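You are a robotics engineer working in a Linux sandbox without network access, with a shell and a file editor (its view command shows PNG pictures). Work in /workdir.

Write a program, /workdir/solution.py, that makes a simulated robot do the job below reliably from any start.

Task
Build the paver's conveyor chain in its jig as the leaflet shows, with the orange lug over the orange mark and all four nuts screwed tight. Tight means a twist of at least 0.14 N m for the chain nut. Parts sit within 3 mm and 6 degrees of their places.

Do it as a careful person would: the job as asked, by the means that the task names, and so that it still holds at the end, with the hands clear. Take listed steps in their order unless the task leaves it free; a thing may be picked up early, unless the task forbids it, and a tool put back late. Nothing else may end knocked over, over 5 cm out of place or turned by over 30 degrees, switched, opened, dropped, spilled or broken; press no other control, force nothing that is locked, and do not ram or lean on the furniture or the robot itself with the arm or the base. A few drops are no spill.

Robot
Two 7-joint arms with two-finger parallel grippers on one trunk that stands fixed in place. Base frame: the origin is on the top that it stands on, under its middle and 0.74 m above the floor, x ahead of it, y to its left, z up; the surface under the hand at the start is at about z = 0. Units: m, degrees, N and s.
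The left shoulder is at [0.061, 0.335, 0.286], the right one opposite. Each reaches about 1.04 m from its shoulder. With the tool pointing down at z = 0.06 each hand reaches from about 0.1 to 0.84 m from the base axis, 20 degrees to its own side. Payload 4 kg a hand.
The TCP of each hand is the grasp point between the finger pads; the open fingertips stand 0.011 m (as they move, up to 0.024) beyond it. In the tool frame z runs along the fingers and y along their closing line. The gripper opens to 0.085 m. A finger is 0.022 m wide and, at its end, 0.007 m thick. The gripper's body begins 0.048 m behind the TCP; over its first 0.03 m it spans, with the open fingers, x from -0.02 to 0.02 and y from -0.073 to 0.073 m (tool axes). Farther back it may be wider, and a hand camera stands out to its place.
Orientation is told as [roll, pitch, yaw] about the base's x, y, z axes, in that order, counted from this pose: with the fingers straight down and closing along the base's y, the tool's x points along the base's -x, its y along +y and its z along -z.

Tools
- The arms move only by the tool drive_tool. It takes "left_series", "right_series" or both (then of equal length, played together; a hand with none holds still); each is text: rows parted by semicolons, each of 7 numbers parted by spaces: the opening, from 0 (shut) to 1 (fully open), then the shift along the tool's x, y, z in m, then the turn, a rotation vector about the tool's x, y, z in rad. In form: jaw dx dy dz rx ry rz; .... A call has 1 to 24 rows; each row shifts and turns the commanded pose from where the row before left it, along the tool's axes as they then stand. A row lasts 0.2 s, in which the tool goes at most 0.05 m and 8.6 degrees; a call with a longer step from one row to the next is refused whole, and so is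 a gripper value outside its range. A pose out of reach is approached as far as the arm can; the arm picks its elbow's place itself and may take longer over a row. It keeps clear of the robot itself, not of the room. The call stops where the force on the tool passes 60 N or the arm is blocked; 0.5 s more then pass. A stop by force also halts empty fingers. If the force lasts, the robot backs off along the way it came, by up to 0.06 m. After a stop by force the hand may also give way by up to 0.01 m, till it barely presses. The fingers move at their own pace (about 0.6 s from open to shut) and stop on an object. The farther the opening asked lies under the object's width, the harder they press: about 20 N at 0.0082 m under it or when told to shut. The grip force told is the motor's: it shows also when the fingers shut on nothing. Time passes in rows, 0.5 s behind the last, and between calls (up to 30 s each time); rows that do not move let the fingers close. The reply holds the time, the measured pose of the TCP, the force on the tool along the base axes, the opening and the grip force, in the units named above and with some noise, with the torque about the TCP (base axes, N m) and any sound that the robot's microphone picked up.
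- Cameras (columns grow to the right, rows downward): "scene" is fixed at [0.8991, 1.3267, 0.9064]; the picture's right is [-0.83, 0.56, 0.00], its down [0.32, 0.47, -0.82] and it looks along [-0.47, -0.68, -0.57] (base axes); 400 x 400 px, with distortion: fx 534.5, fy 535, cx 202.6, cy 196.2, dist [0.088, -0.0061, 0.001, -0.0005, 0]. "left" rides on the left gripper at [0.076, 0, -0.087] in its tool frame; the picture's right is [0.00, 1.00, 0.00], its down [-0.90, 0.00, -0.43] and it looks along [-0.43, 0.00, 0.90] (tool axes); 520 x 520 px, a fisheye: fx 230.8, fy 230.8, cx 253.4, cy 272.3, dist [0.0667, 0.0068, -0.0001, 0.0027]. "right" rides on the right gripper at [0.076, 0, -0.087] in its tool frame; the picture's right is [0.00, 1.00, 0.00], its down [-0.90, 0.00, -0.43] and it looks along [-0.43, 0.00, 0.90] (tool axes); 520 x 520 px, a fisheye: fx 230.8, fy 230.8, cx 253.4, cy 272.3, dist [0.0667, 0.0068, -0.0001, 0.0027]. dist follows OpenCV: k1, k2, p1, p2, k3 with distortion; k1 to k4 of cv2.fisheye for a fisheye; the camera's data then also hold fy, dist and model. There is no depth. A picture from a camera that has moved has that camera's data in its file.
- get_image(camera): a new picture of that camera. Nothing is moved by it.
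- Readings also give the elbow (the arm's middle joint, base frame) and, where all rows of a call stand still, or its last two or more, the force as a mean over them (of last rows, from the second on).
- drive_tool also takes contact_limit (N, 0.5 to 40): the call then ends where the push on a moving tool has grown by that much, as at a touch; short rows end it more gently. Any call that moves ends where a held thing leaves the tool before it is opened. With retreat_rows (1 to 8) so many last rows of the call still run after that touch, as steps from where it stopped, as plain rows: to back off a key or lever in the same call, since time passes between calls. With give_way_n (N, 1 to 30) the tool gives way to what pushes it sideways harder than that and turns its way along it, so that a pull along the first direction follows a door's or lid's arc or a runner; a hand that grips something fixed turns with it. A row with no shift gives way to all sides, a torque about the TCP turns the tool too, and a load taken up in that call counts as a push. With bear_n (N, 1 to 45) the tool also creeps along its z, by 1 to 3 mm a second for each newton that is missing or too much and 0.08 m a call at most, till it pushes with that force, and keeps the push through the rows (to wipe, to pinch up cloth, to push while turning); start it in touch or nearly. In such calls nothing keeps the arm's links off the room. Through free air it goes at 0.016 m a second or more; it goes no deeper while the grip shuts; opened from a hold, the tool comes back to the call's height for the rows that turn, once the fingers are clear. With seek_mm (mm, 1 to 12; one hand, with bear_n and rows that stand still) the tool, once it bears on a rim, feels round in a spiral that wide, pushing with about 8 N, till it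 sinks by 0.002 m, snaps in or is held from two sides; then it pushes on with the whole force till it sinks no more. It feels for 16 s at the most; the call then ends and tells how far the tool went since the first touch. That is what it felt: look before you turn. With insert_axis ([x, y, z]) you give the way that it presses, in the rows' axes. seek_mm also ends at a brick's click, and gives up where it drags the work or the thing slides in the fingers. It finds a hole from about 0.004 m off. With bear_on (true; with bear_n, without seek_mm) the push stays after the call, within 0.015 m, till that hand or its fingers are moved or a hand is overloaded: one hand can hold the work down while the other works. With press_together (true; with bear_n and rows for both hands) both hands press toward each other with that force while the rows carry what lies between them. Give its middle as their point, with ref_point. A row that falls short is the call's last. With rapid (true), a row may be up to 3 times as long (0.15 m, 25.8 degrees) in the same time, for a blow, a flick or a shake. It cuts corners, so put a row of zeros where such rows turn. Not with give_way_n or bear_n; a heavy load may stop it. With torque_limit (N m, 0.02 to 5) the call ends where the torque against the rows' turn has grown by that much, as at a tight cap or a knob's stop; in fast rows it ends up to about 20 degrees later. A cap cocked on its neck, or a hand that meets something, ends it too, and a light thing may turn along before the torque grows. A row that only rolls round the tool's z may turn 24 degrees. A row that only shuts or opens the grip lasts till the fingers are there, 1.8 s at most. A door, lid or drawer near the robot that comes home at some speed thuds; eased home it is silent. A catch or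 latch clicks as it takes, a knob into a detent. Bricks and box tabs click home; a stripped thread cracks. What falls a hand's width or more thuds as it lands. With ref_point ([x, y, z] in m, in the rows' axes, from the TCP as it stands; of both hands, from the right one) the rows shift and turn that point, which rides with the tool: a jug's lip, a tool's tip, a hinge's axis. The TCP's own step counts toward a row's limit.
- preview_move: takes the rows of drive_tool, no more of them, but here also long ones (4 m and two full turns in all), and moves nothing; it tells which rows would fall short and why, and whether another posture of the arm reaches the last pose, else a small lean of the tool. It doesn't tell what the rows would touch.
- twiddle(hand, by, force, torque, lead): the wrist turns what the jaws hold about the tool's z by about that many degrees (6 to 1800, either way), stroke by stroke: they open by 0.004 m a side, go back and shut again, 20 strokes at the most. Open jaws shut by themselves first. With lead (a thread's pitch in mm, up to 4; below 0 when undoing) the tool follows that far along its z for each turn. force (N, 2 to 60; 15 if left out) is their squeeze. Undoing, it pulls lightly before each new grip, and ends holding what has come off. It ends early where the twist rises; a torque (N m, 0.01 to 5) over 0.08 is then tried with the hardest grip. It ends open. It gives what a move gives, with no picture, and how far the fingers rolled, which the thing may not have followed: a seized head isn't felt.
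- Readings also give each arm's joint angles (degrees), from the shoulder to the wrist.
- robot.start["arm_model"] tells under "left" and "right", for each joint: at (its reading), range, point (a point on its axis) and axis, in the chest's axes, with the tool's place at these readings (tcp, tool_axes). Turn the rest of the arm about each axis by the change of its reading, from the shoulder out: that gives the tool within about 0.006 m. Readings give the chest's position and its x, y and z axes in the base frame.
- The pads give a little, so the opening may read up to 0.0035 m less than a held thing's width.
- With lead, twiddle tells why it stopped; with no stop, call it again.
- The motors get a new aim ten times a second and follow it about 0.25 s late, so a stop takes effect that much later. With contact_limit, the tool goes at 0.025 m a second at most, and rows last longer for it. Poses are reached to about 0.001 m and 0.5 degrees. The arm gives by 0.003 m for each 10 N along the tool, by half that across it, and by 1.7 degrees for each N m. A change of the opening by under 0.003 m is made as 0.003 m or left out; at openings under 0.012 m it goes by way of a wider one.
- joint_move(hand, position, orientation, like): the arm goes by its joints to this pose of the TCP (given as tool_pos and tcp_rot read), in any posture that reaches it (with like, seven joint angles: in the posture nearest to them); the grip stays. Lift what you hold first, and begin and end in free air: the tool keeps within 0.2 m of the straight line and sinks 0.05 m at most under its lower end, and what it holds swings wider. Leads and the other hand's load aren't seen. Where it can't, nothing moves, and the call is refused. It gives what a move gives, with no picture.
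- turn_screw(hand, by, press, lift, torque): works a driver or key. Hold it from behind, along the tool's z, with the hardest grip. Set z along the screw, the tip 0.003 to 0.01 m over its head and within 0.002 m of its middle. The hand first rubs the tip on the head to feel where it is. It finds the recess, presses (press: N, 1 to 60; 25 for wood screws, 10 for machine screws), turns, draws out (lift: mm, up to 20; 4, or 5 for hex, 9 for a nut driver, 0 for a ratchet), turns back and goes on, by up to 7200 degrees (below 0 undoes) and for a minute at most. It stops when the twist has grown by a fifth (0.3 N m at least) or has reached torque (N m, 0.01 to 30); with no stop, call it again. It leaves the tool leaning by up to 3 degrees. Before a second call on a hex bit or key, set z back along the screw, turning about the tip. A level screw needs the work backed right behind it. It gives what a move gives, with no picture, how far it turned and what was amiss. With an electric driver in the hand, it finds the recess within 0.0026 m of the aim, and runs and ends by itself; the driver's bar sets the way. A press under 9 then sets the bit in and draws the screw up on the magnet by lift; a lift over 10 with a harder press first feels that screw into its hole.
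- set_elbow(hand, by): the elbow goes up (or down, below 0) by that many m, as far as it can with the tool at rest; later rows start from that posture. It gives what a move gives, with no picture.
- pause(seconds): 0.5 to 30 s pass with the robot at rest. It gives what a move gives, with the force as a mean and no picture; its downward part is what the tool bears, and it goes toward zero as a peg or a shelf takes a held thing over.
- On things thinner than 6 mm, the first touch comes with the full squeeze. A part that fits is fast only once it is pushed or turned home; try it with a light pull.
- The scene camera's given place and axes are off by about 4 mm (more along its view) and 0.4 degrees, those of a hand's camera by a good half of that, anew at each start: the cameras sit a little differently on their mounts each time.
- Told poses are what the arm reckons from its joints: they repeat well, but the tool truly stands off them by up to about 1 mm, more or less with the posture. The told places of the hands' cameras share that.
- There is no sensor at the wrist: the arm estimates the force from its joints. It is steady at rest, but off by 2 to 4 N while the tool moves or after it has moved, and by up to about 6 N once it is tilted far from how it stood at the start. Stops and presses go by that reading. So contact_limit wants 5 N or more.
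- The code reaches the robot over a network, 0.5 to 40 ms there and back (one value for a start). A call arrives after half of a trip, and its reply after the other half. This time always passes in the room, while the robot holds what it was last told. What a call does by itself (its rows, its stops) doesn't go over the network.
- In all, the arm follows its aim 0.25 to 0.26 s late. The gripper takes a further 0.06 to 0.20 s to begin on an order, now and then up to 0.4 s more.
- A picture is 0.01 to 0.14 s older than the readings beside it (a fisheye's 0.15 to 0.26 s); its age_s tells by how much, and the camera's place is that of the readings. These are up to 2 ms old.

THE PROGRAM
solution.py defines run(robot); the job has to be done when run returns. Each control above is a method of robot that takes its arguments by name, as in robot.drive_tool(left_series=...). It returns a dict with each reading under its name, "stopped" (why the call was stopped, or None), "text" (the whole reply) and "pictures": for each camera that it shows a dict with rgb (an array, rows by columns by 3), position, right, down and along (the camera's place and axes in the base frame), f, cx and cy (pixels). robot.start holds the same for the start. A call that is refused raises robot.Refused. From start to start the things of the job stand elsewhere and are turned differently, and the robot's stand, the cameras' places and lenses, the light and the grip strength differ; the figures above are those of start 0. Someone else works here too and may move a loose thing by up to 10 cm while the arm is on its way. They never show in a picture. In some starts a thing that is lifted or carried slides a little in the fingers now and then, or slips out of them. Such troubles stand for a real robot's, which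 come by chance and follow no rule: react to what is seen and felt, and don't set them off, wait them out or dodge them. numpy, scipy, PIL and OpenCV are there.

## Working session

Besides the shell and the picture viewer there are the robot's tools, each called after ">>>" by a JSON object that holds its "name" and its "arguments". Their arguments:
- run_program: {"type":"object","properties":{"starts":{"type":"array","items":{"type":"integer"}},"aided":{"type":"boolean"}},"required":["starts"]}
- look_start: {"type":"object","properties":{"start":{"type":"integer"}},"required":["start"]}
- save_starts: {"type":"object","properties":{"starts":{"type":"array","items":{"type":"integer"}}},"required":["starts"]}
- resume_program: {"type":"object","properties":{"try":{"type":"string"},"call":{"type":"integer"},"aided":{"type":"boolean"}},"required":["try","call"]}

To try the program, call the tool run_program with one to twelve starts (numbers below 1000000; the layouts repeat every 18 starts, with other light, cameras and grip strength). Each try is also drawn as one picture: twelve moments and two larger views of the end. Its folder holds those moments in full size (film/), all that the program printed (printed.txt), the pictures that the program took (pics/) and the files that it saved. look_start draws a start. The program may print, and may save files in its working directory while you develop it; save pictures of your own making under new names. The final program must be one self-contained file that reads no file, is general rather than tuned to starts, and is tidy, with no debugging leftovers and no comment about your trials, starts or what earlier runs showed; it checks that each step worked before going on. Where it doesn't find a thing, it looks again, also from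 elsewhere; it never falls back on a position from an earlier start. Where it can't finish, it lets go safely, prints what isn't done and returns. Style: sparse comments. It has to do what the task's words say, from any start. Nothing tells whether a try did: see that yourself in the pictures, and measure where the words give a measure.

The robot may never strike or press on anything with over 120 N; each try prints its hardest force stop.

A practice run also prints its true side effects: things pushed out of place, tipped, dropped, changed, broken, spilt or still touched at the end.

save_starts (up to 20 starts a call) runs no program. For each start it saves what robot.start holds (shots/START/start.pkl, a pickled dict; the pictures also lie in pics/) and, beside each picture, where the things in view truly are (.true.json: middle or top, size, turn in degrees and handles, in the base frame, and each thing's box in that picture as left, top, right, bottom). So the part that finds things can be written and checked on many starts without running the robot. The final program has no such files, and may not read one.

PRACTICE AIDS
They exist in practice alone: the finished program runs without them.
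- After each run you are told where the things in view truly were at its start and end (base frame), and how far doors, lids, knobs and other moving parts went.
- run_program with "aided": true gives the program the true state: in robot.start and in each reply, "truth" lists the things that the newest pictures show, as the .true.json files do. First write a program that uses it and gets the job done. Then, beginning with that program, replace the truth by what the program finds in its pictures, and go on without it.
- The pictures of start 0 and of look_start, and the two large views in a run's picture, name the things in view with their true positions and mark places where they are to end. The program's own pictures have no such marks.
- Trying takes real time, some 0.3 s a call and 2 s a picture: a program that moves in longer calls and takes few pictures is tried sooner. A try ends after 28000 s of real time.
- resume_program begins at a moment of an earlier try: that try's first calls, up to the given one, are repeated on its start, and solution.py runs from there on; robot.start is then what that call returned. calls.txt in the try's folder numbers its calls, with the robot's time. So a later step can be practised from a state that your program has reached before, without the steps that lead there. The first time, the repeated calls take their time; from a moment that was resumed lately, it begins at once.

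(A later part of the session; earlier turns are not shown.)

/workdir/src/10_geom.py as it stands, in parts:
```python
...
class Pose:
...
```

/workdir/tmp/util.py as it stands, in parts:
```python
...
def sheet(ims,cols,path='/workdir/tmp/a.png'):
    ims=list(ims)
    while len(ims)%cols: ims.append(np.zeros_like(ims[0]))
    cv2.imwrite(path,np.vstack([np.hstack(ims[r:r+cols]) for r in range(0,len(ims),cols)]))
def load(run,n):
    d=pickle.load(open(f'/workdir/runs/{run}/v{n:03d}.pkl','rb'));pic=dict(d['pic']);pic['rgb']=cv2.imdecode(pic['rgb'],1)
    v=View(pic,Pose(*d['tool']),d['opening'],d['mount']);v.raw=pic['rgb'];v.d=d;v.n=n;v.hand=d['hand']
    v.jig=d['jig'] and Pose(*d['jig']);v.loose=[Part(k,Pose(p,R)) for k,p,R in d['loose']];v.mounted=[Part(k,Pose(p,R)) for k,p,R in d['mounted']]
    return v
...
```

```bash
cd /workdir && cat src/50_job.py dev/dbg.py tmp/util.py
```

```text
# ---------------------------------------------------------------- the job

PARKED = {"left": (0.36, 70, 0.3, 150), "right": (0.26, -10, 0.5, 300)}
SURVEY = {
    "left": [(0.27, -25, 90), (0.26, -72, 110), (0.48, -62, 150), (0.43, -18, 180), (0.54, 8, 180),
             (0.47, 33, 180), (0.27, 40, 120)],
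    "right": [(0.44, 80, 90), (0.27, 66, 140), (0.27, 45, 180)]}
ON_BENCH = (0.004, 0.004, 0, 0, 0, 0.1)


class Job:
    def __init__(self, robot):
        self.robot = robot
        self.hands = [Hand(robot, "right"), Hand(robot, "left")]
        self.busy = list(self.hands)
        self.jig = None
        self.fixed = list(TRUNK)
        self.loose, self.mounted = [], []
        self.plan = self.held = self.last_seen = None

    # ---- getting about

    def obstacles(self, but=None):
        return self.fixed + [part for part in self.loose + self.mounted if part is not but]

    def go(self, hand, goal, but=None):
        """Parks the other hand and brings this one to the goal; False if there is no way."""
        other, = (each for each in self.hands if each is not hand)
        if other in self.busy:
            self.park(other)
        if hand not in self.busy:
            self.busy.append(hand)
        return self.cross(hand, goal, but)

    def cross(self, hand, goal, but=None):
        other, = (each for each in self.hands if each is not hand)
        bodies = self.obstacles(but) + other.bodies() + [BENCH]
        if not hand.travel(goal, bodies, min(hand.aim.p[2], goal.p[2])):
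            return False
        if abs(hand.q[2]) > 0.6:
            hand.read(self.robot.set_elbow(hand=hand.name, by=0.3))
        return True

    def park(self, hand):
        if not self.cross(hand, hand.linkage.from_polar(np.array([*PARKED[hand.name], 0, 0]))):
            raise Trouble(f"the {hand.name} arm finds no way to its rest")
        self.busy.remove(hand)

    def look(self, hand):
        hand.read(self.robot.drive_tool(**hand.rows([hand.aim])))
        picture = self.robot.get_image(camera=hand.name)["pictures"][hand.name]
        return View(picture, hand.pose, hand.width, hand.mount_error)

    def tour(self, hand, poses):
        return [self.look(hand) for pose in poses if self.go(hand, pose)]

    # ---- learning the bench

    def learn_bench(self):
        pictures = self.robot.start["pictures"]
        views = [View(pictures["scene"])] + [View(pictures[h.name], h.pose, h.width) for h in self.hands]
        rough = find_jig(views)
        if rough is None:
            raise Trouble("the jig is not to be seen")
        self.fixed = TRUNK + [Body([block(-1, 1, -1, -0.125, 0, 0.28), block(-1, 1, -1, -0.39, 0, 0.43)], rough)]
        views = []
        for hand in self.hands:
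            around = self.tour(hand, self.over_jig(hand, rough))
            rough = find_jig(around) or rough
            hand.mount_error, self.jig, support = calibrate(around, Body(JIG, rough))
            if support < 0.5:
                raise Trouble("the jig does not look as it should")
            self.furnish(find_leaflet(views + around))
            views += around + self.tour(hand, self.over_bench(hand))
        self.search(views)
        self.furnish_rack()
        self.last_seen = self.jig.p

    def over_jig(self, hand, jig):
        poses = []
        for u, yaw in ((0.05, 65), (0.05, 155), (-0.07, 245), (-0.07, 335)):
            pose = Pose(jig((u, 0, 0.12)), pointing_down(jig.yaw + yaw))
            relative = hand.linkage.polar(pose)[3]
            poses.append(Pose(pose.p, about("z", np.clip(relative, 20, 340) - relative) @ pose.R))
        return sorted(poses, key=lambda pose: -hand.linkage.polar(pose)[3])

    def over_bench(self, hand):
        return [hand.linkage.from_polar(np.array([distance, heading, 0.22, yaw, 0, 0]))
                for distance, heading, yaw in SURVEY[hand.name]]

    def furnish(self, leaflet):
        if leaflet is not None:
            self.fixed = TRUNK + [Body(JIG, self.jig), Body(LEAFLET, leaflet @ Pose(R=about("x", 30))),
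                                  Body([block(-1, 1, -1, -0.39, 0, 0.43)], self.jig)]

    def furnish_rack(self):
        bars = np.array([part.pose.p for part in self.loose if part.pose.p[2] > RACK_TOP / 2])
        if len(bars):
            u, v, _ = self.jig.local(bars).T
            self.fixed.append(Body([block(u.min() - 0.045, u.max() + 0.045, np.median(v) - 0.034,
                                          np.median(v) + 0.034, 0, RACK_TOP)], self.jig))

    def missing(self):
        return {kind: count - sum(part.kind == kind for part in self.loose + self.mounted)
                for kind, count in COUNTS.items()}

    def search(self, views):
        if not views:
            return
        eyes = np.array([view.camera.p for view in views])
        reach = 0.05 + 0.7 * eyes[:, 2].max()
        known = [body for body in self.obstacles() if not getattr(body, "is_rack", False)]
        self.loose += Search(views, eyes.min(0) - reach, eyes.max(0) + reach).parts(self.missing(), known)

    def review(self, view, focus):
        """Measures the loose parts round a point afresh, and looks for any that have gone."""
        for part in list(self.loose):
            if norm(part.pose.p - focus) > 0.13:
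                continue
            others = [other for other in self.loose + self.mounted if other is not part]
            if len(visible_edges(view, part, others)[0]) < 0.4 * len(features(part.kind)[0][1]):
                continue
            pose, support = fit([view], part, ON_BENCH, others, windows=(6, 3, 1.5, 1.5))
            if support > 0.35:
                part.pose = pose
            else:
                self.loose.remove(part)
        if any(self.missing().values()):
            self.search([view])

    def hunt(self, point):
        """Looks for missing parts round a point, then over the whole bench."""
        hand = self.busy[0] if self.busy else self.hands[1]
        distance, heading, *_ = hand.linkage.polar(Pose(point, TOOL_DOWN))
        near = [hand.linkage.from_polar(np.array([np.clip(distance, 0.27, 0.62), heading, 0.17, yaw, 0, 0]))
                for yaw in (70, 180, 290)]
        if hand.linkage.polar(hand.aim)[3] > 180:
            near.reverse()
        views = []
        for pose in near:
            if any(self.missing().values()):
                views += self.tour(hand, [pose])
                self.search(views)
        for hand in self.hands[::-1]:
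            if any(self.missing().values()):
                self.search(self.tour(hand, self.over_bench(hand)))

    # ---- taking a part

    def choose(self, kind, seat):
        """The best plan for a part of this kind: to its seat if possible, else to a better spot."""
        def cost(plan):
            return plan.cost + 0.5 * (plan.hand not in self.busy)

        targets = alike(kind, seat, any_yaw=kind == "nut")
        parts = [part for part in self.loose if part.kind == kind]
        options = [best_plan(plans(self.hands, part, targets, self.obstacles(), self.obstacles(part)), cost)
                   for part in parts]
        if any(options):
            return min(filter(None, options), key=cost)
        for part in parts:
            for spot in self.free_spots(part.pose.p):
                plan = best_plan(plans(self.hands, part, alike(kind, spot, any_yaw=True), self.obstacles(),
                                       self.obstacles(part), staging=True), cost)
                if plan is None:
                    continue
                moved, others = Part(kind, plan.target), self.obstacles(part)
                if best_plan(plans(self.hands, moved, targets, others + [moved], others)):
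                    return plan
        raise Trouble(f"no {kind} is within reach" if parts else f"no {kind} is to be seen")

    def free_spots(self, near):
        spots = [self.jig @ level(u, v) for u in np.arange(-0.3, 0.31, 0.05) for v in np.arange(-0.15, 0.16, 0.05)]
        free = [level(*spot.p[:2]) for spot in spots
                if clearance(np.array([[*spot.p[:2], 0.01, 0.07]]), self.obstacles()) > 0]
        return sorted(free, key=lambda spot: norm(spot.p - near))[::2][:6]

    def fetch(self, plan):
        hand, part, grip = plan.hand, plan.part, plan.grip
        tool, variant = grip.tool(plan.pitch), part.pose.inverse() @ plan.source
        above = (plan.source @ tool).shifted((CLEAR_HEIGHT - part.pose.p[2]) * UP)
        hand.opening, self.last_seen = grip.opening, part.pose.p
        if not self.go(hand, above):
            raise Trouble(f"there is no way to the {part.kind}")
        self.review(self.look(hand), part.pose.p)
        source = part.pose @ variant
        if part not in self.loose or norm(source.p - plan.source.p) > 0.008:
            raise Trouble(f"the {part.kind} has moved")
        if not station_cost(hand, source, tool, grip, self.obstacles()):
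            raise Trouble(f"something is in the way of the {part.kind}")
        self.loose.remove(part)
        self.attempt(hand.lower(source @ tool, limit=10), f"reaching for the {part.kind}")
        hand.jaws(0)
        self.plan, self.held = plan, hand.pose.inverse() @ source
        self.held.p[1] = tool.inverse().p[1]
        hand.load = carried(self.held, part.balls())
        self.check_grip()
        lifted = hand.aim.shifted(0.01 * UP)
        self.attempt(hand.drive([lifted] + straight(lifted, above)), f"lifting the {part.kind}")

    @staticmethod
    def attempt(why, what):
        if why:
            raise Trouble(f"{what} was stopped: {why}")

    def holding(self):
        plan = self.plan
        return plan is not None and plan.hand.opening == 0 and abs(plan.hand.width - plan.grip.width) < 0.004

    def check_grip(self):
        if not self.holding():
            raise Trouble(f"the {self.plan.part.kind} is not in the fingers")

    def release(self):
        hand, self.plan, grip = self.plan.hand, None, self.plan.grip
        hand.jaws(grip.opening)
        hand.load = hand.load[:0]
        self.clear(hand)

    def clear(self, hand):
        """Raises the hand, with its load, over the tops of the parts."""
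        balls = hand.shape(hand.aim)
        hand.rise(hand.aim.p[2] + CLEAR_HEIGHT - (balls[:, 2] - balls[:, 3]).min())

    def put_down(self):
        plan, hand = self.plan, self.plan.hand
        goal = plan.target @ self.held.inverse()
        if not self.go(hand, goal.shifted(CLEAR_HEIGHT * UP)):
            raise Trouble("there is no way to a free spot")
        self.look(hand)
        hand.lower(goal, limit=8)
        self.release()
        plan.part.pose = plan.target
        self.loose.append(plan.part)

    # ---- fitting a part

    def sight(self):
        """Carries the part to where the camera sees both it and its place."""
        hand, target = self.plan.hand, self.plan.target
        hover = target.shifted((CLEAR_HEIGHT - target.p[2]) * UP) @ self.held.inverse()
        for offset in ((0.045, 0.03), (0.045, -0.03), (0.02, 0.04), (0.02, -0.04), (0, 0.05), (0, -0.05), (0, 0)):
            if self.go(hand, hover.shifted(hover.heading @ (*offset, 0))):
                return self.look(hand)
        raise Trouble("there is no way to the jig")

    def measure_held(self, view):
        self.check_grip()
        part = self.plan.part
        part.pose = view.tool @ self.held
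        spin = 0 if part.kind == "roller" else 0.1 if part.kind in ("pin link", "nut") else 0.02
        part.pose, support = fit([view], part, (0.003, 0.001, 0.0005, 0.005, 0.02, spin), axes=view.tool.heading,
                                 windows=(8, 4, 2, 1.5, 1.5))
        if support < 0.3:
            raise Trouble(f"the {part.kind} is not seen in the fingers")
        self.held = view.tool.inverse() @ part.pose

    def measure_chain(self, view, focus, held=()):
        """Brings the jig and the parts on it into line with the picture."""
        jig = Body(JIG, self.jig)
        pose, support = fit([view], jig, (0.003, 0.003, 0.002, 0, 0, 0.005), [*held, *self.loose],
                            self.mounted, near=focus)
        if support < 0.3:
            raise Trouble("the jig is not where it was")
        shift, self.jig = pose @ self.jig.inverse(), pose
        for part in self.mounted:
            part.pose = shift @ part.pose
        for part in self.mounted:
            if norm((part.pose.p - focus)[:2]) < 0.1:
                others = [Body(DECK, pose), *held, *[other for other in self.mounted if other is not part]]
                spin = 0 if part.kind == "roller" else 0.003
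                found, support = fit([view], part, (2e-4, 2e-4, 0, 0, 0, spin), others, windows=(2.5, 1.5, 1.5))
                if support > 0.3:
                    part.pose = found

    def seat(self, kind, u, z):
        """Where the part belongs, going by the pins and bushes as they stand."""
        nominal = self.jig @ level(u * PITCH, 0, z)
        if kind == "pin link":
            return nominal
        carrier = "bushed link" if kind in ("roller", "inner bar") else "pin link"
        pegs = [part.pose((*hole, 0)) for part in self.mounted if part.kind == carrier for hole in HOLES]
        pegs = np.array(pegs + [self.jig((*post.corners[0], 0)) for post in POSTS if carrier == "pin link"])
        holes = nominal([(0, 0, 0)] if kind in ("roller", "nut") else [(*hole, 0) for hole in HOLES])
        mates = np.array([pegs[norm((pegs - hole)[:, :2]).argmin()] for hole in holes])
        along = mates[-1] - mates[0] if len(mates) > 1 else nominal.R[:, 0]
        return level(*mates.mean(0)[:2], nominal.p[2], np.degrees(np.arctan2(along[1], along[0])))

    def mount(self, kind, u, z):
        plan, hand, part = self.plan, self.plan.hand, self.plan.part
        variant = level(0, 0, 0, wrap(plan.target.yaw - self.seat(kind, u, z).yaw))
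        view = self.sight()
        self.measure_held(view)
        self.measure_chain(view, plan.target.p, [part])
        target = self.seat(kind, u, z) @ variant
        if kind in ("roller", "nut"):
            target = level(*target.p, part.pose.yaw)
        goal = target @ self.held.inverse()
        if kind == "nut":
            self.screw(hand, goal)
        else:
            self.attempt(hand.lower(goal, [rim - z for rim in RIMS[kind]]), f"fitting the {kind}")
        self.release()
        part.pose = target
        view = self.look(hand)
        self.measure_chain(view, target.p, [part])
        target = level(*self.seat(kind, u, z).p, target.yaw)
        others = [Body(DECK, self.jig), *self.mounted]
        part.pose, support = fit([view], Part(kind, target), (0.002, 0.002, 0.002, 0.02, 0.02, 0.03), others)
        self.verdict = (target.inverse() @ part.pose, support)
        part.pose = fit([view], Part(kind, target), (0.002, 0.002, 0, 0, 0, 0.03), others)[0]
        self.mounted.append(part)

    def screw(self, hand, goal):
        hand.lower(goal.shifted(0.006 * UP), [0.008, 0.004], limit=6)
        self.look(hand)
        for _ in range(3):
            reply = self.robot.twiddle(hand=hand.name, by=1800, torque=0.25, lead=1.75)
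            hand.read(reply, lost=True)
            self.look(hand)
            if reply["stopped"]:
                break

    # ---- the whole job

    def recover(self):
        """Gets the hands clear after trouble, and finds whatever is no longer accounted for."""
        for hand in self.busy:
            if self.plan is not None and hand is self.plan.hand:
                self.last_seen = hand.pose.p
                if not self.holding():
                    self.release()
            self.clear(hand)
        if self.plan is None and any(self.missing().values()):
            self.hunt(self.last_seen)

    def step(self, kind, u, z):
        for _ in range(8):
            try:
                if self.plan is None:
                    self.fetch(self.choose(kind, self.seat(kind, u, z)))
                if not self.plan.staging:
                    return self.mount(kind, u, z)
                self.put_down()
            except Trouble as trouble:
                print(f"Trying again: {trouble}.")
                self.recover()
        raise Trouble(f"the {kind} could not be fitted")


def run(robot):
    job = Job(robot)
    try:
        job.learn_bench()
        for step in RECIPE:
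            job.step(*step)
    except Trouble as trouble:
        print("not done:", trouble)

# ---- dev only
import pickle as _pk, time as _tm
np.set_printoptions(precision=2,suppress=True,linewidth=200)
_LOG=open('dbg.txt','w');_N=[0];_JOB=[None]
def dbg(*a):
    j=_JOB[0];t=max(h.reply['time_s'] for h in j.hands) if j else 0
    print(f'{t:6.1f}',*a,file=_LOG,flush=True)
def _rel(a,b):
    d=a.inverse()@b;return f'{d.p*1e3} {np.degrees(turn_vector(d.R))}'
def _wrap(cls,name,after=None,before=None):
    f=getattr(cls,name)
    def g(self,*a,**k):
        if before:before(self,*a,**k)
        try: r=f(self,*a,**k)
        except Trouble as e: dbg('  TROUBLE in',name,':',e);raise
        if after:after(self,r,*a,**k)
        return r
    setattr(cls,name,g)
def _init(self,r,robot):_JOB[0]=self
_wrap(Job,'__init__',_init)
_View0=View.__init__
def _vi(self,picture,tool=None,opening=None,mount_error=np.zeros(6)):
    _View0(self,picture,tool,opening,mount_error);self.args=(picture,tool and (tool.p,tool.R),opening,np.array(mount_error))
View.__init__=_vi
_P=lambda p:(p.p,p.R)
def _look(self,v,hand):
    _N[0]+=1;v.n=_N[0];pic=dict(v.args[0]);pic['rgb']=cv2.imencode('.png',np.asarray(pic['rgb']))[1]
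    _pk.dump(dict(pic=pic,tool=v.args[1],opening=v.args[2],mount=v.args[3],hand=hand.name,jig=self.jig and _P(self.jig),
        loose=[(p.kind,*_P(p.pose)) for p in self.loose],mounted=[(p.kind,*_P(p.pose)) for p in self.mounted],fits=[]),open(f'v{v.n:03d}.pkl','wb'))
    dbg('  look',v.n,hand.name,hand.pose.p*1e3,'w',round(hand.width*1e3,1))
_wrap(Job,'look',_look)
_fit0=fit;_FITS=[]
def fit(views,body,freedom,*a,**k):
    pose,s=_fit0(views,body,freedom,*a,**k);kind=getattr(body,'kind','jig')
    _FITS.append((getattr(views[0],'n',0),kind,_P(body.pose),_P(pose),s));_pk.dump(_FITS,open('fits.pkl','wb'))
    dbg('     fit',kind,body.pose.p*1e3,_rel(body.pose,pose),f'{s:.2f}');return pose,s
_cal0=calibrate
def calibrate(v,b):
    r=_cal0(v,b);dbg('calib',len(v),r[0]*1e3,r[1].p*1e3,round(r[1].yaw,2),round(r[2],2));return r
def _drive(self,r,poses,**o):
    if o or r or len(poses)<4:
        dbg('    drive',len(poses),'z %.1f'%(poses[-1].p[2]*1e3),'miss',(self.pose.p-poses[-1].p)*1e3,np.degrees(turn_vector(self.pose.R@poses[-1].R.T)),'F',self.force,'w %.1f'%(self.width*1e3),r or '')
_wrap(Hand,'drive',_drive)
_wrap(Hand,'jaws',lambda s,r,o:dbg('    jaws',round(o,3),'w %.1f'%(s.width*1e3),s.reply[s.name+'_grip_force'],'F',s.force))
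_wrap(Hand,'travel',lambda s,r,g,*a:r or dbg('    NO WAY',s.name,g.p))
_wrap(Job,'choose',lambda s,r,*a:dbg(' plan',r.hand.name,r.part.pose.p*1e3,'cost %.1f'%r.cost,'pitch',r.pitch,'yaw %.0f'%r.target.yaw,('STAGING',r.target.p,r.grip) if r.staging else ''))
_wrap(Job,'search',lambda s,r,*a:dbg(' search -> missing',{k:v for k,v in s.missing().items() if v}))
_CALLS=[0];_STATES={}
def _dump(s,*a):
    i=RECIPE.index(a);dbg('STEP',i,*a,'call',_CALLS[0])
    B=lambda b:([(x.corners,x.radius,x.z0,x.z1,x.bores,x.chamfer) for x in b.solids],_P(b.pose))
    _STATES[i]=dict(call=_CALLS[0],step=i,jig=_P(s.jig),fixed=[B(b) for b in s.fixed[len(TRUNK):]],loose=[(p.kind,*_P(p.pose)) for p in s.loose],
        mounted=[(p.kind,*_P(p.pose)) for p in s.mounted],busy=[h.name for h in s.busy],
        hands={h.name:(h.mount_error,_P(h.aim),h.opening) for h in s.hands},start={k:v for k,v in s.robot.start.items() if k in('arm_model','chest position','chest axes')})
    _pk.dump(_STATES,open('states.pkl','wb'))
_wrap(Job,'step',before=_dump)
_wrap(Job,'hunt',before=lambda s,p:dbg(' hunt',p))
_RESUME=None
_wrap(Job,'mount',lambda s,r,*a:dbg(' VERDICT',a[0],_rel(Pose(),s.verdict[0]),'%.2f'%s.verdict[1]))
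_wrap(Job,'fetch')
_run0=run
def run(robot):
    class R:
        start=dict(robot.start);Refused=robot.Refused
        def __getattr__(s,n):
            f=getattr(robot,n)
            def g(**k):
                _CALLS[0]+=1;r=f(**k)
                if n=='twiddle':
                    h=k['hand'];dbg('   ',n,k,r[h+'_tool_pos'],r[h+'_tcp_rot'],r[h+'_grip_width'],r['stopped'],'|',[l for l in r['text'].split('\n') if not l.startswith(('left_','right_','chest','time_s'))])
                return r
            return g
    if _RESUME:
        S=_pk.loads(_RESUME);R.start.update(S['start']);_CALLS[0]=S['call']
        def learn(s):
            s.jig=Pose(*S['jig']);s.fixed=TRUNK+[Body([Solid(*x) for x in b],Pose(*p)) for b,p in S['fixed']]
            s.loose=[Part(k,Pose(p,R_)) for k,p,R_ in S['loose']];s.mounted=[Part(k,Pose(p,R_)) for k,p,R_ in S['mounted']]
            s.busy=[h for h in s.hands if h.name in S['busy']];s.last_seen=s.jig.p
            for h in s.hands:h.mount_error,a,h.opening=S['hands'][h.name];h.aim=Pose(*a);h.agreed=8
        Job.learn_bench=learn;_step=Job.step
        Job.step=lambda s,*a:_step(s,*a) if S['step']<=RECIPE.index(a)<S['until'] else None
    t=_tm.time();_run0(R());dbg('END real',round(_tm.time()-t))
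import sys,pickle,time;sys.path.insert(0,'/workdir/tmp')
from sol import *
np.set_printoptions(precision=2,suppress=True,linewidth=160)
def views_of(run,mount=None):
    log=pickle.load(open(f'/workdir/runs/{run}/log.pkl','rb'))
    out=[]
    for l in log:
        v=View(l[4],Pose(l[1],l[2]),l[3],mount[l[0]] if mount else np.zeros(6));v.hand=l[0];v.raw=l[4]['rgb'];out.append(v)
    return out
def draw(view,bodies,k=2,centre=None,hw=None,others=None,mask=False,spacing=.002):
    im=view.raw[...,::-1].copy()
    if mask:
        for m,c in((view.fingers,(0,0,255)),(view.frame,(255,0,0))):
            cv2.drawContours(im,cv2.findContours(m,cv2.RETR_LIST,cv2.CHAIN_APPROX_NONE)[0],-1,c,1)
    if centre is None: c=np.array([260,260.]);hw=260
    else: c=view.project(np.array(centre))
    n=int(2*hw*k)
    im=cv2.warpAffine(im,np.array([[k,0,n/2-c[0]*k],[0,k,n/2-c[1]*k]]),(n,n),flags=cv2.INTER_CUBIC)
    for b in bodies:
        pts,_=visible_edges(view,b,[o for o in (others if others is not None else bodies) if o is not b],spacing)
        if len(pts)==0:continue
        for p in (view.project(b.pose(pts))-c)*k+n/2: cv2.circle(im,(int(p[0]*8),int(p[1]*8)),6,(0,255,0),-1,cv2.LINE_AA,3)
    return im
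def sheet(ims,cols,path='/workdir/tmp/a.png'):
    ims=list(ims)
    while len(ims)%cols: ims.append(np.zeros_like(ims[0]))
    cv2.imwrite(path,np.vstack([np.hstack(ims[r:r+cols]) for r in range(0,len(ims),cols)]))
def load(run,n):
    d=pickle.load(open(f'/workdir/runs/{run}/v{n:03d}.pkl','rb'));pic=dict(d['pic']);pic['rgb']=cv2.imdecode(pic['rgb'],1)
    v=View(pic,Pose(*d['tool']),d['opening'],d['mount']);v.raw=pic['rgb'];v.d=d;v.n=n;v.hand=d['hand']
    v.jig=d['jig'] and Pose(*d['jig']);v.loose=[Part(k,Pose(p,R)) for k,p,R in d['loose']];v.mounted=[Part(k,Pose(p,R)) for k,p,R in d['mounted']]
    return v
def fits(run,n):
    return [(k,Pose(*a),Pose(*b),s) for m,k,a,b,s in pickle.load(open(f'/workdir/runs/{run}/fits.pkl','rb')) if m==n]
```

```bash
cd /workdir && ls runs/010_start5 | head -20; grep -n "STEP\|TROUBLE\|plan" runs/010_start5/dbg.txt | tail -40; cat runs/010_start5/printed.txt | tail -20
```

```text
calls.txt
dbg.txt
film
film.png
fits.pkl
pics
printed.txt
solution.py
states.pkl
v001.pkl
v002.pkl
v003.pkl
v004.pkl
v005.pkl
v006.pkl
v007.pkl
v008.pkl
v009.pkl
v010.pkl
v011.pkl
23:  85.9 STEP 0 pin link 1 0.01 call 79
24:  85.9  plan left [571.36 464.7    0.  ] cost 1.1 pitch 0 yaw 45 
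42: 121.9 STEP 1 pin link -1 0.01 call 96
43: 121.9  plan left [295.11 349.7    0.  ] cost 1.3 pitch -10 yaw 45 
63: 144.3 STEP 2 bushed link 0 0.016 call 113
64: 144.3  plan left [425.55 496.     0.  ] cost 0.8 pitch 0 yaw -135 
89: 167.9 STEP 3 bushed link 2 0.016 call 130
90: 167.9  plan left [406.26 663.08   0.  ] cost 0.8 pitch 0 yaw -135 
111: 193.9 STEP 4 bushed link -2 0.016 call 147
112: 193.9  plan left [297.33 491.51   0.  ] cost 0.8 pitch 0 yaw 44 
134: 218.3 STEP 5 roller 2.5 0.022 call 164
135: 218.3  plan left [ 319.77 -131.4     0.  ] cost 0.6 pitch 0 yaw -135 
149: 243.2   TROUBLE in mount : fitting the roller was stopped: stopped in row 2 (left hand): the force on the tool changed by as much as was asked; the commanded pose now lies on the row's line, as far along as the tool got
159: 248.8   TROUBLE in mount : fitting the roller was stopped: stopped in row 3 (left hand): the force on the tool changed by as much as was asked; the commanded pose now lies on the row's line, as far along as the tool got
169: 254.3   TROUBLE in mount : fitting the roller was stopped: stopped in row 2 (left hand): the force on the tool changed by as much as was asked; the commanded pose now lies on the row's line, as far along as the tool got
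179: 260.1   TROUBLE in mount : fitting the roller was stopped: stopped in row 3 (left hand): the force on the tool changed by as much as was asked; the commanded pose now lies on the row's line, as far along as the tool got
189: 265.5   TROUBLE in mount : fitting the roller was stopped: stopped in row 2 (left hand): the force on the tool changed by as much as was asked; the commanded pose now lies on the row's line, as far along as the tool got
199: 271.0   TROUBLE in mount : fitting the roller was stopped: stopped in row 2 (left hand): the force on the tool changed by as much as was asked; the commanded pose now lies on the row's line, as far along as the tool got
209: 276.5   TROUBLE in mount : fitting the roller was stopped: stopped in row 2 (left hand): the force on the tool changed by as much as was asked; the commanded pose now lies on the row's line, as far along as the tool got
219: 282.0   TROUBLE in mount : fitting the roller was stopped: stopped in row 2 (left hand): the force on the tool changed by as much as was asked; the commanded pose now lies on the row's line, as far along as the tool got
221: 282.7   TROUBLE in step : the roller could not be fitted
Trying again: fitting the roller was stopped: stopped in row 2 (left hand): the force on the tool changed by as much as was asked; the commanded pose now lies on the row's line, as far along as the tool got.
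Trying again: fitting the roller was stopped: stopped in row 3 (left hand): the force on the tool changed by as much as was asked; the commanded pose now lies on the row's line, as far along as the tool got.
Trying again: fitting the roller was stopped: stopped in row 2 (left hand): the force on the tool changed by as much as was asked; the commanded pose now lies on the row's line, as far along as the tool got.
Trying again: fitting the roller was stopped: stopped in row 3 (left hand): the force on the tool changed by as much as was asked; the commanded pose now lies on the row's line, as far along as the tool got.
Trying again: fitting the roller was stopped: stopped in row 2 (left hand): the force on the tool changed by as much as was asked; the commanded pose now lies on the row's line, as far along as the tool got.
Trying again: fitting the roller was stopped: stopped in row 2 (left hand): the force on the tool changed by as much as was asked; the commanded pose now lies on the row's line, as far along as the tool got.
Trying again: fitting the roller was stopped: stopped in row 2 (left hand): the force on the tool changed by as much as was asked; the commanded pose now lies on the row's line, as far along as the tool got.
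Trying again: fitting the roller was stopped: stopped in row 2 (left hand): the force on the tool changed by as much as was asked; the commanded pose now lies on the row's line, as far along as the tool got.
not done: the roller could not be fitted
```

```bash
cd /workdir && sed -n 1,23p runs/010_start5/dbg.txt | cut -c1-220; sed -n 134,170p runs/010_start5/dbg.txt | cut -c1-220; ls runs/010_start5/film
```

```text
  10.6   look 1 right [302.5 166.1 120.1] w 85.1
  14.1   look 2 right [302.7 166.4 120.1] w 85.1
  17.6   look 3 right [387.5 251.1 120.2] w 85.1
  22.7   look 4 right [387.4 251.4 120. ] w 85.1
  22.7 calib 4 [ 1.44 -0.3  -0.5  -0.36 -1.25  2.22] [349.8  216.32  -0.  ] 44.89 0.85
  31.7   look 5 right [136.6 102.5 219.8] w 85.1
  34.2   look 6 right [170.2 -84.  219.8] w 85.1
  35.7     drive 3 z 220.0 miss [ 0.65 -1.14  0.  ] [-0.07 -0.07 -0.1 ] F [0.7 0.  0.6] w 85.1 
  36.4   look 7 right [ 251.2 -140.   220.1] w 85.1
  45.3   look 8 left [297.5 166.6 119.6] w 85.1
  48.8   look 9 left [383.3 250.9 119.2] w 85.1
  52.3   look 10 left [383.2 251.6 119.3] w 85.1
  57.9   look 11 left [298.8 166.3 119.6] w 85.1
  57.9 calib 4 [ 2.68 -0.22 -1.95 -1.56 -3.86 -1.03] [349.22 217.56  -0.  ] 44.9 0.88
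  66.5   look 12 left [304.1 216.1 219.2] w 85.1
  68.8   look 13 left [140.4  83.1 220.6] w 85.1
  71.5   look 14 left [284.6 -93.5 219.7] w 85.1
  74.8   look 15 left [468.6 197.2 218.7] w 85.1
  78.9   look 16 left [594.9 403.9 218.3] w 85.1
  83.0   look 17 left [454.6 586.5 218.8] w 85.1
  85.9   look 18 left [267.  503.6 219.4] w 85.1
  85.9  search -> missing {}
  85.9 STEP 0 pin link 1 0.01 call 79
 218.3 STEP 5 roller 2.5 0.022 call 164
 218.3  plan left [ 319.77 -131.4     0.  ] cost 0.6 pitch 0 yaw -135 
 228.3   look 34 left [ 319.6 -131.1  117.6] w 46.2
 228.3      fit roller [ 319.77 -131.4     0.  ] [-1.16 -0.48 -0.  ] [-0.   -0.   -0.06] 0.85
 228.3      fit roller [260.96 -82.65   0.  ] [ 1.55  0.99 -0.  ] [ 0.   -0.   -0.04] 0.93
 233.0     drive 6 z 28.4 miss [ 0.35  0.06 -0.83] [-0.1   0.03 -0.04] F [0.  1.4 0.6] w 46.2 
 233.9     jaws 0 w 31.4 44.8 F [0.  1.6 0.7]
 235.2     drive 3 z 118.4 miss [0.33 0.4  0.07] [-0.1   0.03 -0.11] F [ 0.6 -0.1 -1.5] w 31.4 
 240.1   look 35 left [452.3 276.1 116.5] w 31.4
 240.1      fit roller [452.15 275.88  88.9 ] [ 0.19 -1.08 -0.24] [ 0.01 -1.1  -0.  ] 0.71
 240.1      fit jig [349.   216.66   0.65] [ 0.49  1.03 -0.43] [-0. -0.  0.] 0.52
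 240.1      fit pin link [394.04 262.87  10.22] [0.   0.03 0.  ] [ 0.   -0.    0.02] 0.81
 240.1      fit bushed link [438.83 307.45  16.22] [-0.11 -0.08 -0.  ] [-0.   -0.   -0.01] 0.73
 241.2     drive 2 z 117.5 miss [ 0.4  -0.07 -0.63] [-0.01 -0.   -0.  ] F [ 0.9  0.6 -1.9] w 31.4 
 243.2     drive 9 z 50.1 miss [ 3.9   1.63 44.54] [ 0.98 -2.13  0.07] F [0.4 0.2 1.3] w 31.4 stopped in row 2 (left hand): the force on the tool changed by as much as was asked; the commanded pose now lies on the row's 
 243.2   TROUBLE in mount : fitting the roller was stopped: stopped in row 2 (left hand): the force on the tool changed by as much as was asked; the commanded pose now lies on the row's line, as far along as the tool got
 244.0     drive 1 z 118.5 miss [-0.1  0.  -1.2] [-0.42  0.57  0.11] F [ 0.9  0.5 -1.1] w 31.4 
 244.9     drive 2 z 117.8 miss [-0.42 -0.55 -0.74] [0.34 0.07 0.04] F [ 0.1  1.7 -2.1] w 31.4 
 245.6   look 36 left [451.7 275.2 116.6] w 31.4
 245.6      fit roller [450.96 276.13  88.76] [ 0.2   0.11 -0.25] [ 0.   -0.06 -0.  ] 0.74
 245.6      fit jig [348.62 217.74   0.22] [ 0.43 -0.16  0.21] [ 0.    0.   -0.05] 0.61
 245.6      fit pin link [394.49 263.03  10.43] [0.   0.02 0.  ] [ 0.   -0.    0.02] 0.91
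 245.6      fit bushed link [439.35 307.69  16.43] [-0.03 -0.02 -0.  ] [-0.   -0.   -0.04] 0.87
 246.7     drive 2 z 117.6 miss [-0.19  0.34 -0.79] [ 0.09  0.18 -0.  ] F [ 0.1  0.8 -1.1] w 31.4 
 248.8     drive 9 z 50.5 miss [ 3.31  1.54 43.88] [ 1.29 -2.15  0.27] F [0.4 0.3 1.5] w 31.4 stopped in row 3 (left hand): the force on the tool changed by as much as was asked; the commanded pose now lies on the row's 
 248.8   TROUBLE in mount : fitting the roller was stopped: stopped in row 3 (left hand): the force on the tool changed by as much as was asked; the commanded pose now lies on the row's line, as far along as the tool got
 249.5     drive 1 z 118.6 miss [-0.6   0.1  -1.55] [-0.28  0.42 -0.09] F [ 0.2 -0.1 -1.8] w 31.4 
 250.4     drive 2 z 118.1 miss [ 0.04 -0.75 -0.89] [-0.27  0.11  0.03] F [ 1.1  1.4 -1.3] w 31.4 
 251.1   look 37 left [451.7 275.1 117.1] w 31.4
 251.1      fit roller [450.9  275.54  89.01] [ 0.11  0.1  -0.23] [-0.02 -0.06  0.  ] 0.79
 251.1      fit jig [349.04 217.93   0.43] [-0.06 -0.01  0.19] [0.   0.   0.02] 0.57
 251.1      fit pin link [394.43 263.01  10.62] [-0.    0.01  0.  ] [ 0.   -0.    0.01] 0.78
 251.1      fit bushed link [439.29 307.7   16.62] [ 0.01 -0.03 -0.  ] [-0.   -0.   -0.02] 0.76
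 252.3     drive 2 z 117.8 miss [-0.17  0.01  0.11] [0.05 0.24 0.01] F [ 1.7  0.7 -1.5] w 31.4 
 254.3     drive 9 z 50.9 miss [ 1.23  0.71 44.46] [ 0.9  -1.18  0.3 ] F [-1.3  0.2  3.4] w 31.4 stopped in row 2 (left hand): the force on the tool changed by as much as was asked; the commanded pose now lies on the row
 254.3   TROUBLE in mount : fitting the roller was stopped: stopped in row 2 (left hand): the force on the tool changed by as much as was asked; the commanded pose now lies on the row's line, as far along as the tool got
 255.0     drive 1 z 118.3 miss [-1.  -0.1 -1.5] [-0.85  1.41 -0.49] F [-0.1 -0.5 -1.5] w 31.4 fell short
00_0s.png
01_20s.png
02_40s.png
03_57s.png
04_77s.png
05_108s.png
06_120s.png
07_145s.png
08_178s.png
09_215s.png
10_254s.png
11_283s.png
```

View /workdir/runs/010_start5/film.png

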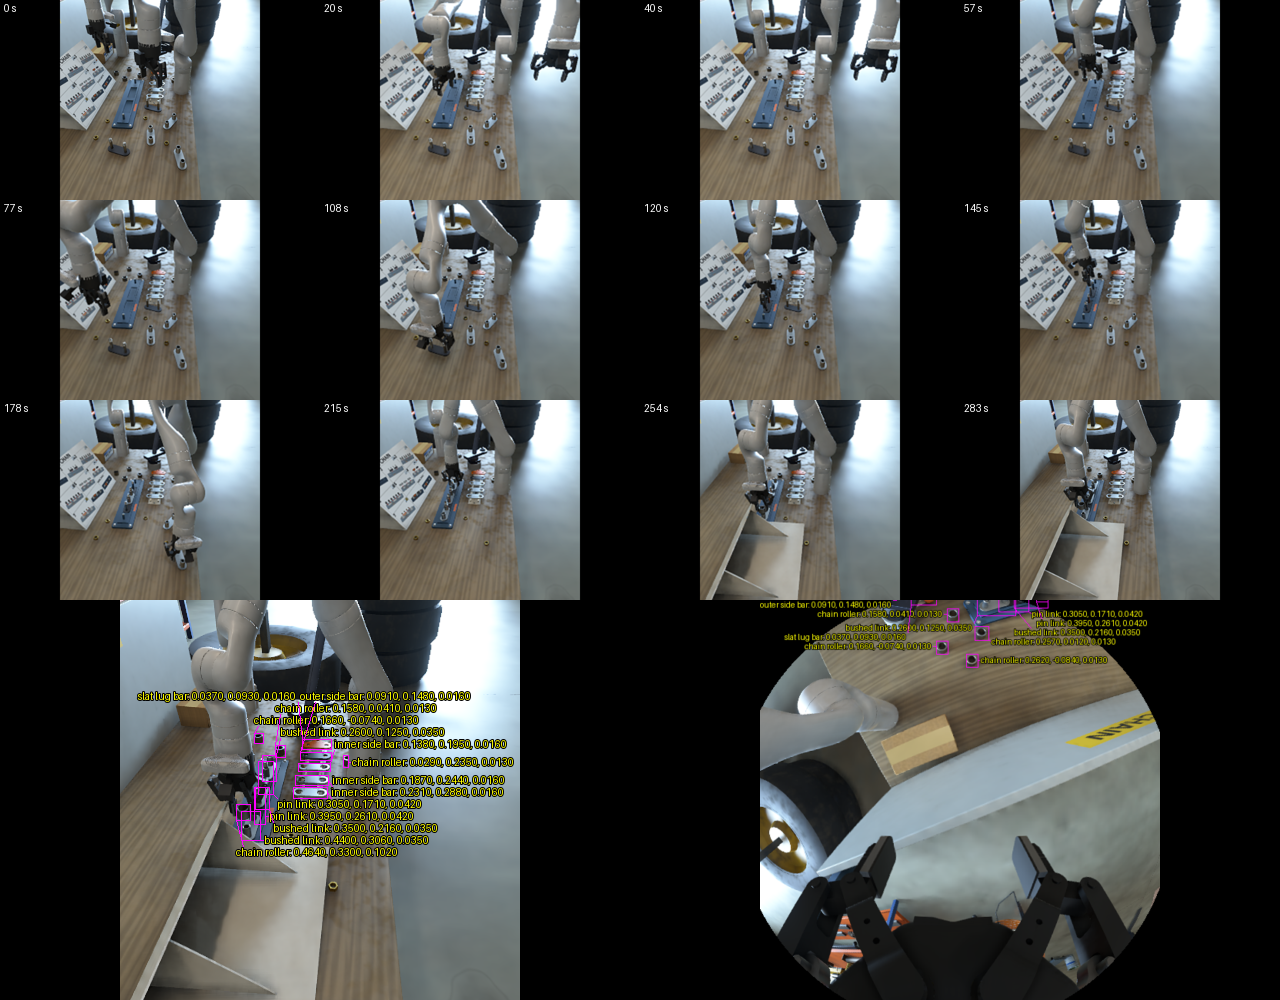

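```bash
cd /workdir && sed -n 160,176p runs/010_start5/calls.txt | cut -c1-200; python - <<'P'
import sys;sys.path.insert(0,'tmp')
from util import *
ims=[cv2.resize(cv2.imread(f'runs/010_start5/film/{n}.png'),(520,520)) for n in('09_215s','10_254s')]
for n in (33,34,35,36):
    v=load('010_start5',n);ims.append(v.raw[...,::-1])
sheet(ims,3)
S=pickle.load(open('runs/010_start5/states.pkl','rb'))[5]
for b,p in S['fixed']: print(p[0],Pose(*p).yaw,[ (x[0].min(0),x[0].max(0),x[2],x[3]) for x in b][:1])
P
```

```text
160 215.4 s drive_tool
161 216.5 s drive_tool
162 217.6 s drive_tool
163 218.3 s drive_tool
164 218.3 s get_image
165 223.9 s preview_move
166 227.6 s drive_tool
167 228.3 s drive_tool
168 228.3 s get_image
169 233.0 s drive_tool
170 233.9 s drive_tool
171 235.2 s drive_tool
172 235.2 s preview_move
173 238.7 s drive_tool
174 240.1 s drive_tool
175 240.1 s get_image
176 241.2 s drive_tool
[ 0.35  0.22 -0.  ] 44.89849700889866 [(array([-0.2 , -0.04]), array([0.2 , 0.04]), 0, 0.01)]
[ 0.64 -0.51  0.  ] -102.00000000000003 [(array([-0.22, -0.25]), array([0.22, 0.01]), 0, 0.305)]
[ 0.35  0.22 -0.  ] 44.89849700889866 [(array([-1., -1.]), array([ 1.  , -0.39]), 0, 0.43)]
[ 0.35  0.22 -0.  ] 44.89849700889866 [(array([-0.34,  0.1 ]), array([0.01, 0.17]), 0, 0.013)]
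```

View /workdir/tmp/a.png

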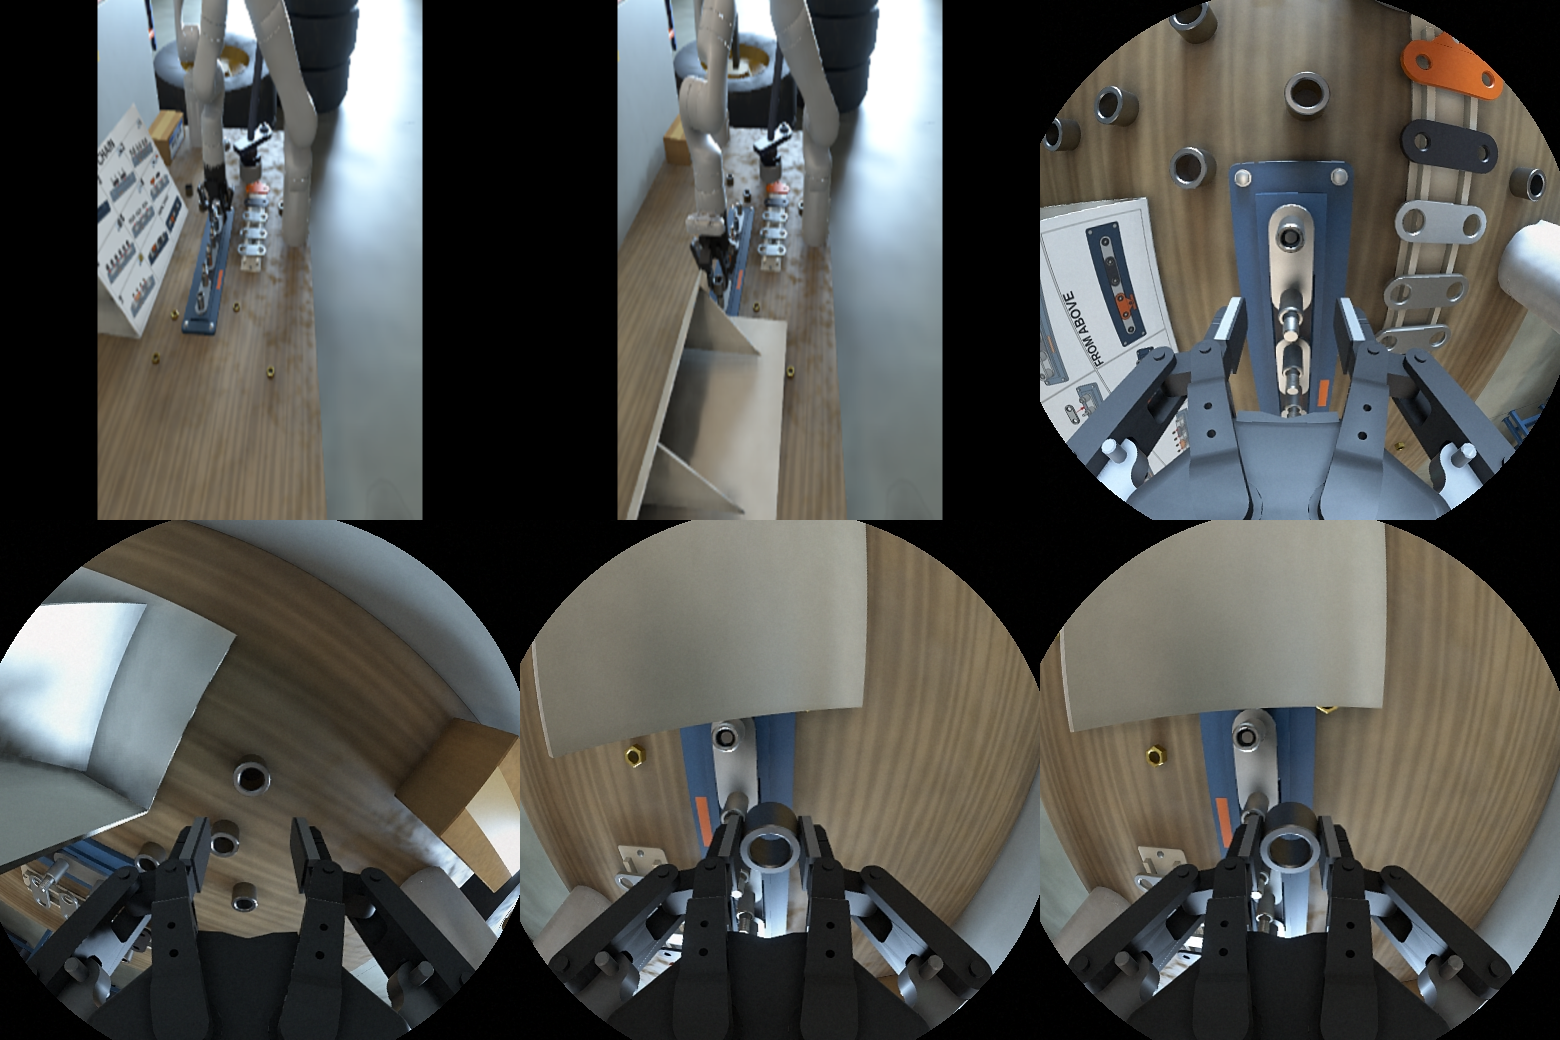

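```bash
cd /workdir && cat tmp/t5.py; cat tmp/lay.py; grep -n "TROUBLE\|hunt\|NO WAY\|search" runs/010_start1/dbg.txt | cut -c1-200; tail -25 runs/010_start1/dbg.txt | cut -c1-200; python -c "
import json;d=json.load(open('shots/0/pics/000_scene.true.json')) if __import__('os').path.exists('shots/0/pics/000_scene.true.json') else None
print(type(d)); print(str(d)[:900])"; ls shots shots/0 shots/0/*
```

```text
from util import *
from lay import truth
import glob
NAME={'pin link':'pin link','bushed link':'bushed link','roller':'chain roller','inner bar':'inner side bar','outer bar':'outer side bar','lug bar':'slat lug bar'}
W={};ims=[]
for d in sorted(glob.glob('/workdir/runs/00[78]_*')):
    run=d.split('/')[-1];s=int(run.split('start')[1])
    V=views_of(run)
    J=find_jig(V[:4])
    m,J,_=calibrate(V[:5]+V[7:8],Body(JIG,J))
    for v in V[:11]:v.camera=v.told.nudged(m)
    Lf=find_leaflet(V[:4]);rel=J.inverse()@Lf
    P=Search(V[:11],(-.15,-.35),(.85,.8)).parts(COUNTS,[Body(JIG,J),Body([block(-.22,.22,-.5,0,0,.1)],Lf)])
    T=truth(s%18);bad=[t['name'] for t in T if not any(NAME.get(p.kind)==t['name'] and norm(p.pose.p[:2]-t['centre'][:2])<.015 for p in P)]
    print(run,J.p[:2]*1e3,round(J.yaw,2),'leaf',rel.p[:2]*1e3,round(rel.yaw),len(P),bad)
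    W[s]=(J.p,J.yaw,Lf.p,Lf.yaw,[(p.kind,p.pose.p,p.pose.yaw) for p in P])
    if len(ims)<6: ims.append(draw(V[1],[Body([block(-.21,.21,-.001,0,0,.297)],Lf@Pose(R=about('x',30)))],1,spacing=.006))
pickle.dump(W,open('worlds.pkl','wb'));sheet(ims,3)
import json,pickle,cv2,numpy as np
def truth(s):
    T={}
    for c in ('scene','left','right'):
        for t in json.load(open(f'/workdir/shots/{s}/pics/000_{c}.true.json'))['things']:
            T[(t['name'],tuple(t['centre']))]=t
    return list(T.values())
if __name__=='__main__':
    S=1000
    im=np.full((1100,1200,3),255,np.uint8)
    P=lambda x,y:(int(850-y*S),int(900-x*S))
    for g in np.arange(-.3,.91,.1):
        cv2.line(im,P(g,-.35),P(g,.85),(220,220,220));cv2.line(im,P(-.2,g),P(.9,g),(220,220,220))
        cv2.putText(im,f'{g:.1f}',P(g,.84),0,.4,(0,0,0));cv2.putText(im,f'{g:.1f}',P(-.15,g),0,.4,(0,0,0))
    col={'chain roller':(0,150,0),'slat lug bar':(0,128,255),'bushed link':(255,0,0),'inner side bar':(150,150,150),'pin link':(0,0,255),'outer side bar':(0,0,0)}
    for s in range(18):
        for t in truth(s):
            x,y,z=t['centre'];a=np.radians(t['yaw'])
            if t['name']=='chain roller': cv2.circle(im,P(x,y),16,col[t['name']])
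            else: cv2.line(im,P(x-.05*np.cos(a),y-.05*np.sin(a)),P(x+.05*np.cos(a),y+.05*np.sin(a)),col[t['name']],2)
            cv2.putText(im,str(s),P(x,y),0,.35,(0,0,0))
    for y in(.33,-.33): cv2.circle(im,P(.06,y),47,(0,0,0),2)
    cv2.circle(im,P(0,0),40,(0,0,0),2)
    cv2.imwrite('/workdir/tmp/lay.png',im)
22:  88.1  search -> missing {}
30: 110.1   TROUBLE in fetch : the pin link is not in the fingers
33: 112.3  hunt [0.56 0.3  0.04]
35: 115.6  search -> missing {}
48: 130.9   TROUBLE in mount : fitting the pin link was stopped: stopped in row 2 (left hand): the held thing left the tool; the commanded pose is now the measured one
50: 132.4  hunt [0.4  0.26 0.13]
52: 135.8  search -> missing {'pin link': 1}
54: 140.4  search -> missing {'pin link': 1}
56: 145.2  search -> missing {'pin link': 1}
64: 172.5  search -> missing {'pin link': 1}
69: 189.4  search -> missing {'pin link': 1}
71: 189.4     NO WAY right [ 0.32 -0.38  0.5 ]
72: 189.4   TROUBLE in fetch : the right arm finds no way to its rest
73: 189.4  hunt [0.5  0.48 0.  ]
75: 195.1  search -> missing {'pin link': 1}
77: 199.6  search -> missing {'pin link': 1}
79: 206.6  search -> missing {'pin link': 1}
80: 206.6     NO WAY right [ 0.32 -0.38  0.5 ]
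81: 206.6   TROUBLE in hunt : the right arm finds no way to its rest
82: 206.6   TROUBLE in step : the right arm finds no way to its rest
 159.7   look 28 left [285.2 -93.4 220.3] w 85.2
 163.8   look 29 left [468.6 196.9 220.5] w 85.2
 166.3   look 30 left [594.5 404.5 220.2] w 85.2
 169.8   look 31 left [454.2 586.1 219.7] w 85.2
 172.5   look 32 left [266.  504.1 220.3] w 85.2
 172.5  search -> missing {'pin link': 1}
 184.3   look 33 right [137.4 102.3 219.5] w 85.2
 186.6   look 34 right [170.1 -84.3 219.7] w 85.2
 187.9     drive 3 z 220.0 miss [ 0.45 -1.64 -0.5 ] [-0.14  0.14  0.1 ] F [-0.2  1.7  0.1] w 85.2 
 189.4   look 35 right [ 251.7 -139.7  219.4] w 85.2
 189.4  search -> missing {'pin link': 1}
 189.4  plan left [496.02 477.19   0.  ] cost 1.0 pitch 0 yaw 45 
 189.4     NO WAY right [ 0.32 -0.38  0.5 ]
 189.4   TROUBLE in fetch : the right arm finds no way to its rest
 189.4  hunt [0.5  0.48 0.  ]
 195.1   look 36 right [355.1 214.7 169.2] w 85.2
 195.1  search -> missing {'pin link': 1}
 199.6   look 37 right [354.7 214.8 169.1] w 85.2
 199.6  search -> missing {'pin link': 1}
 206.6   look 38 right [355.4 214.8 169.4] w 85.2
 206.6  search -> missing {'pin link': 1}
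 206.6     NO WAY right [ 0.32 -0.38  0.5 ]
 206.6   TROUBLE in hunt : the right arm finds no way to its rest
 206.6   TROUBLE in step : the right arm finds no way to its rest
 206.6 END real 222
<class 'dict'>
{'time_s': 0.0, 'things': [{'name': 'pin link', 'centre': [0.56, 0.402, 0.032], 'size': [0.1, 0.036, 0.064], 'yaw': 119.0, 'tilt': 0, 'foot_top_z': [0.0, 0.064], 'box': [85, 256, 122, 291]}, {'name': 'pin link', 'centre': [0.615, 0.535, 0.032], 'size': [0.1, 0.036, 0.064], 'yaw': -86.0, 'tilt': 0, 'foot_top_z': [0.0, 0.064], 'box': [91, 296, 122, 342]}, {'name': 'bushed link', 'centre': [0.369, 0.089, 0.019], 'size': [0.1, 0.036, 0.038], 'yaw': 22.0, 'tilt': 0, 'foot_top_z': [0.0, 0.038], 'box': [103, 179, 129, 204]}, {'name': 'inner side bar', 'centre': [0.251, 0.291, 0.016], 'size': [0.1, 0.036, 0.006], 'yaw': -42.0, 'tilt': 0, 'foot_top_z': [0.013, 0.019], 'box': [169, 206, 203, 217]}, {'name': 'bushed link', 'centre': [0.27, 0.552, 0.019], 'size': [0.1, 0.036, 0.038], 'yaw': 42.0, 'tilt': 0, 'foot_top_z': [0.0, 0.038], 'box': [227, 249, 246, 284]}, {'name': 'inner side bar', 'centre'
shots/0/start.pkl

shots:
0
1
10
11
12
13
14
15
16
17
2
3
4
5
6
7
8
9

shots/0:
pics
start.pkl

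shots/0/pics:
000_left.json
000_left.png
000_left.true.json
000_right.json
000_right.png
000_right.true.json
000_scene.json
000_scene.png
000_scene.true.json
```

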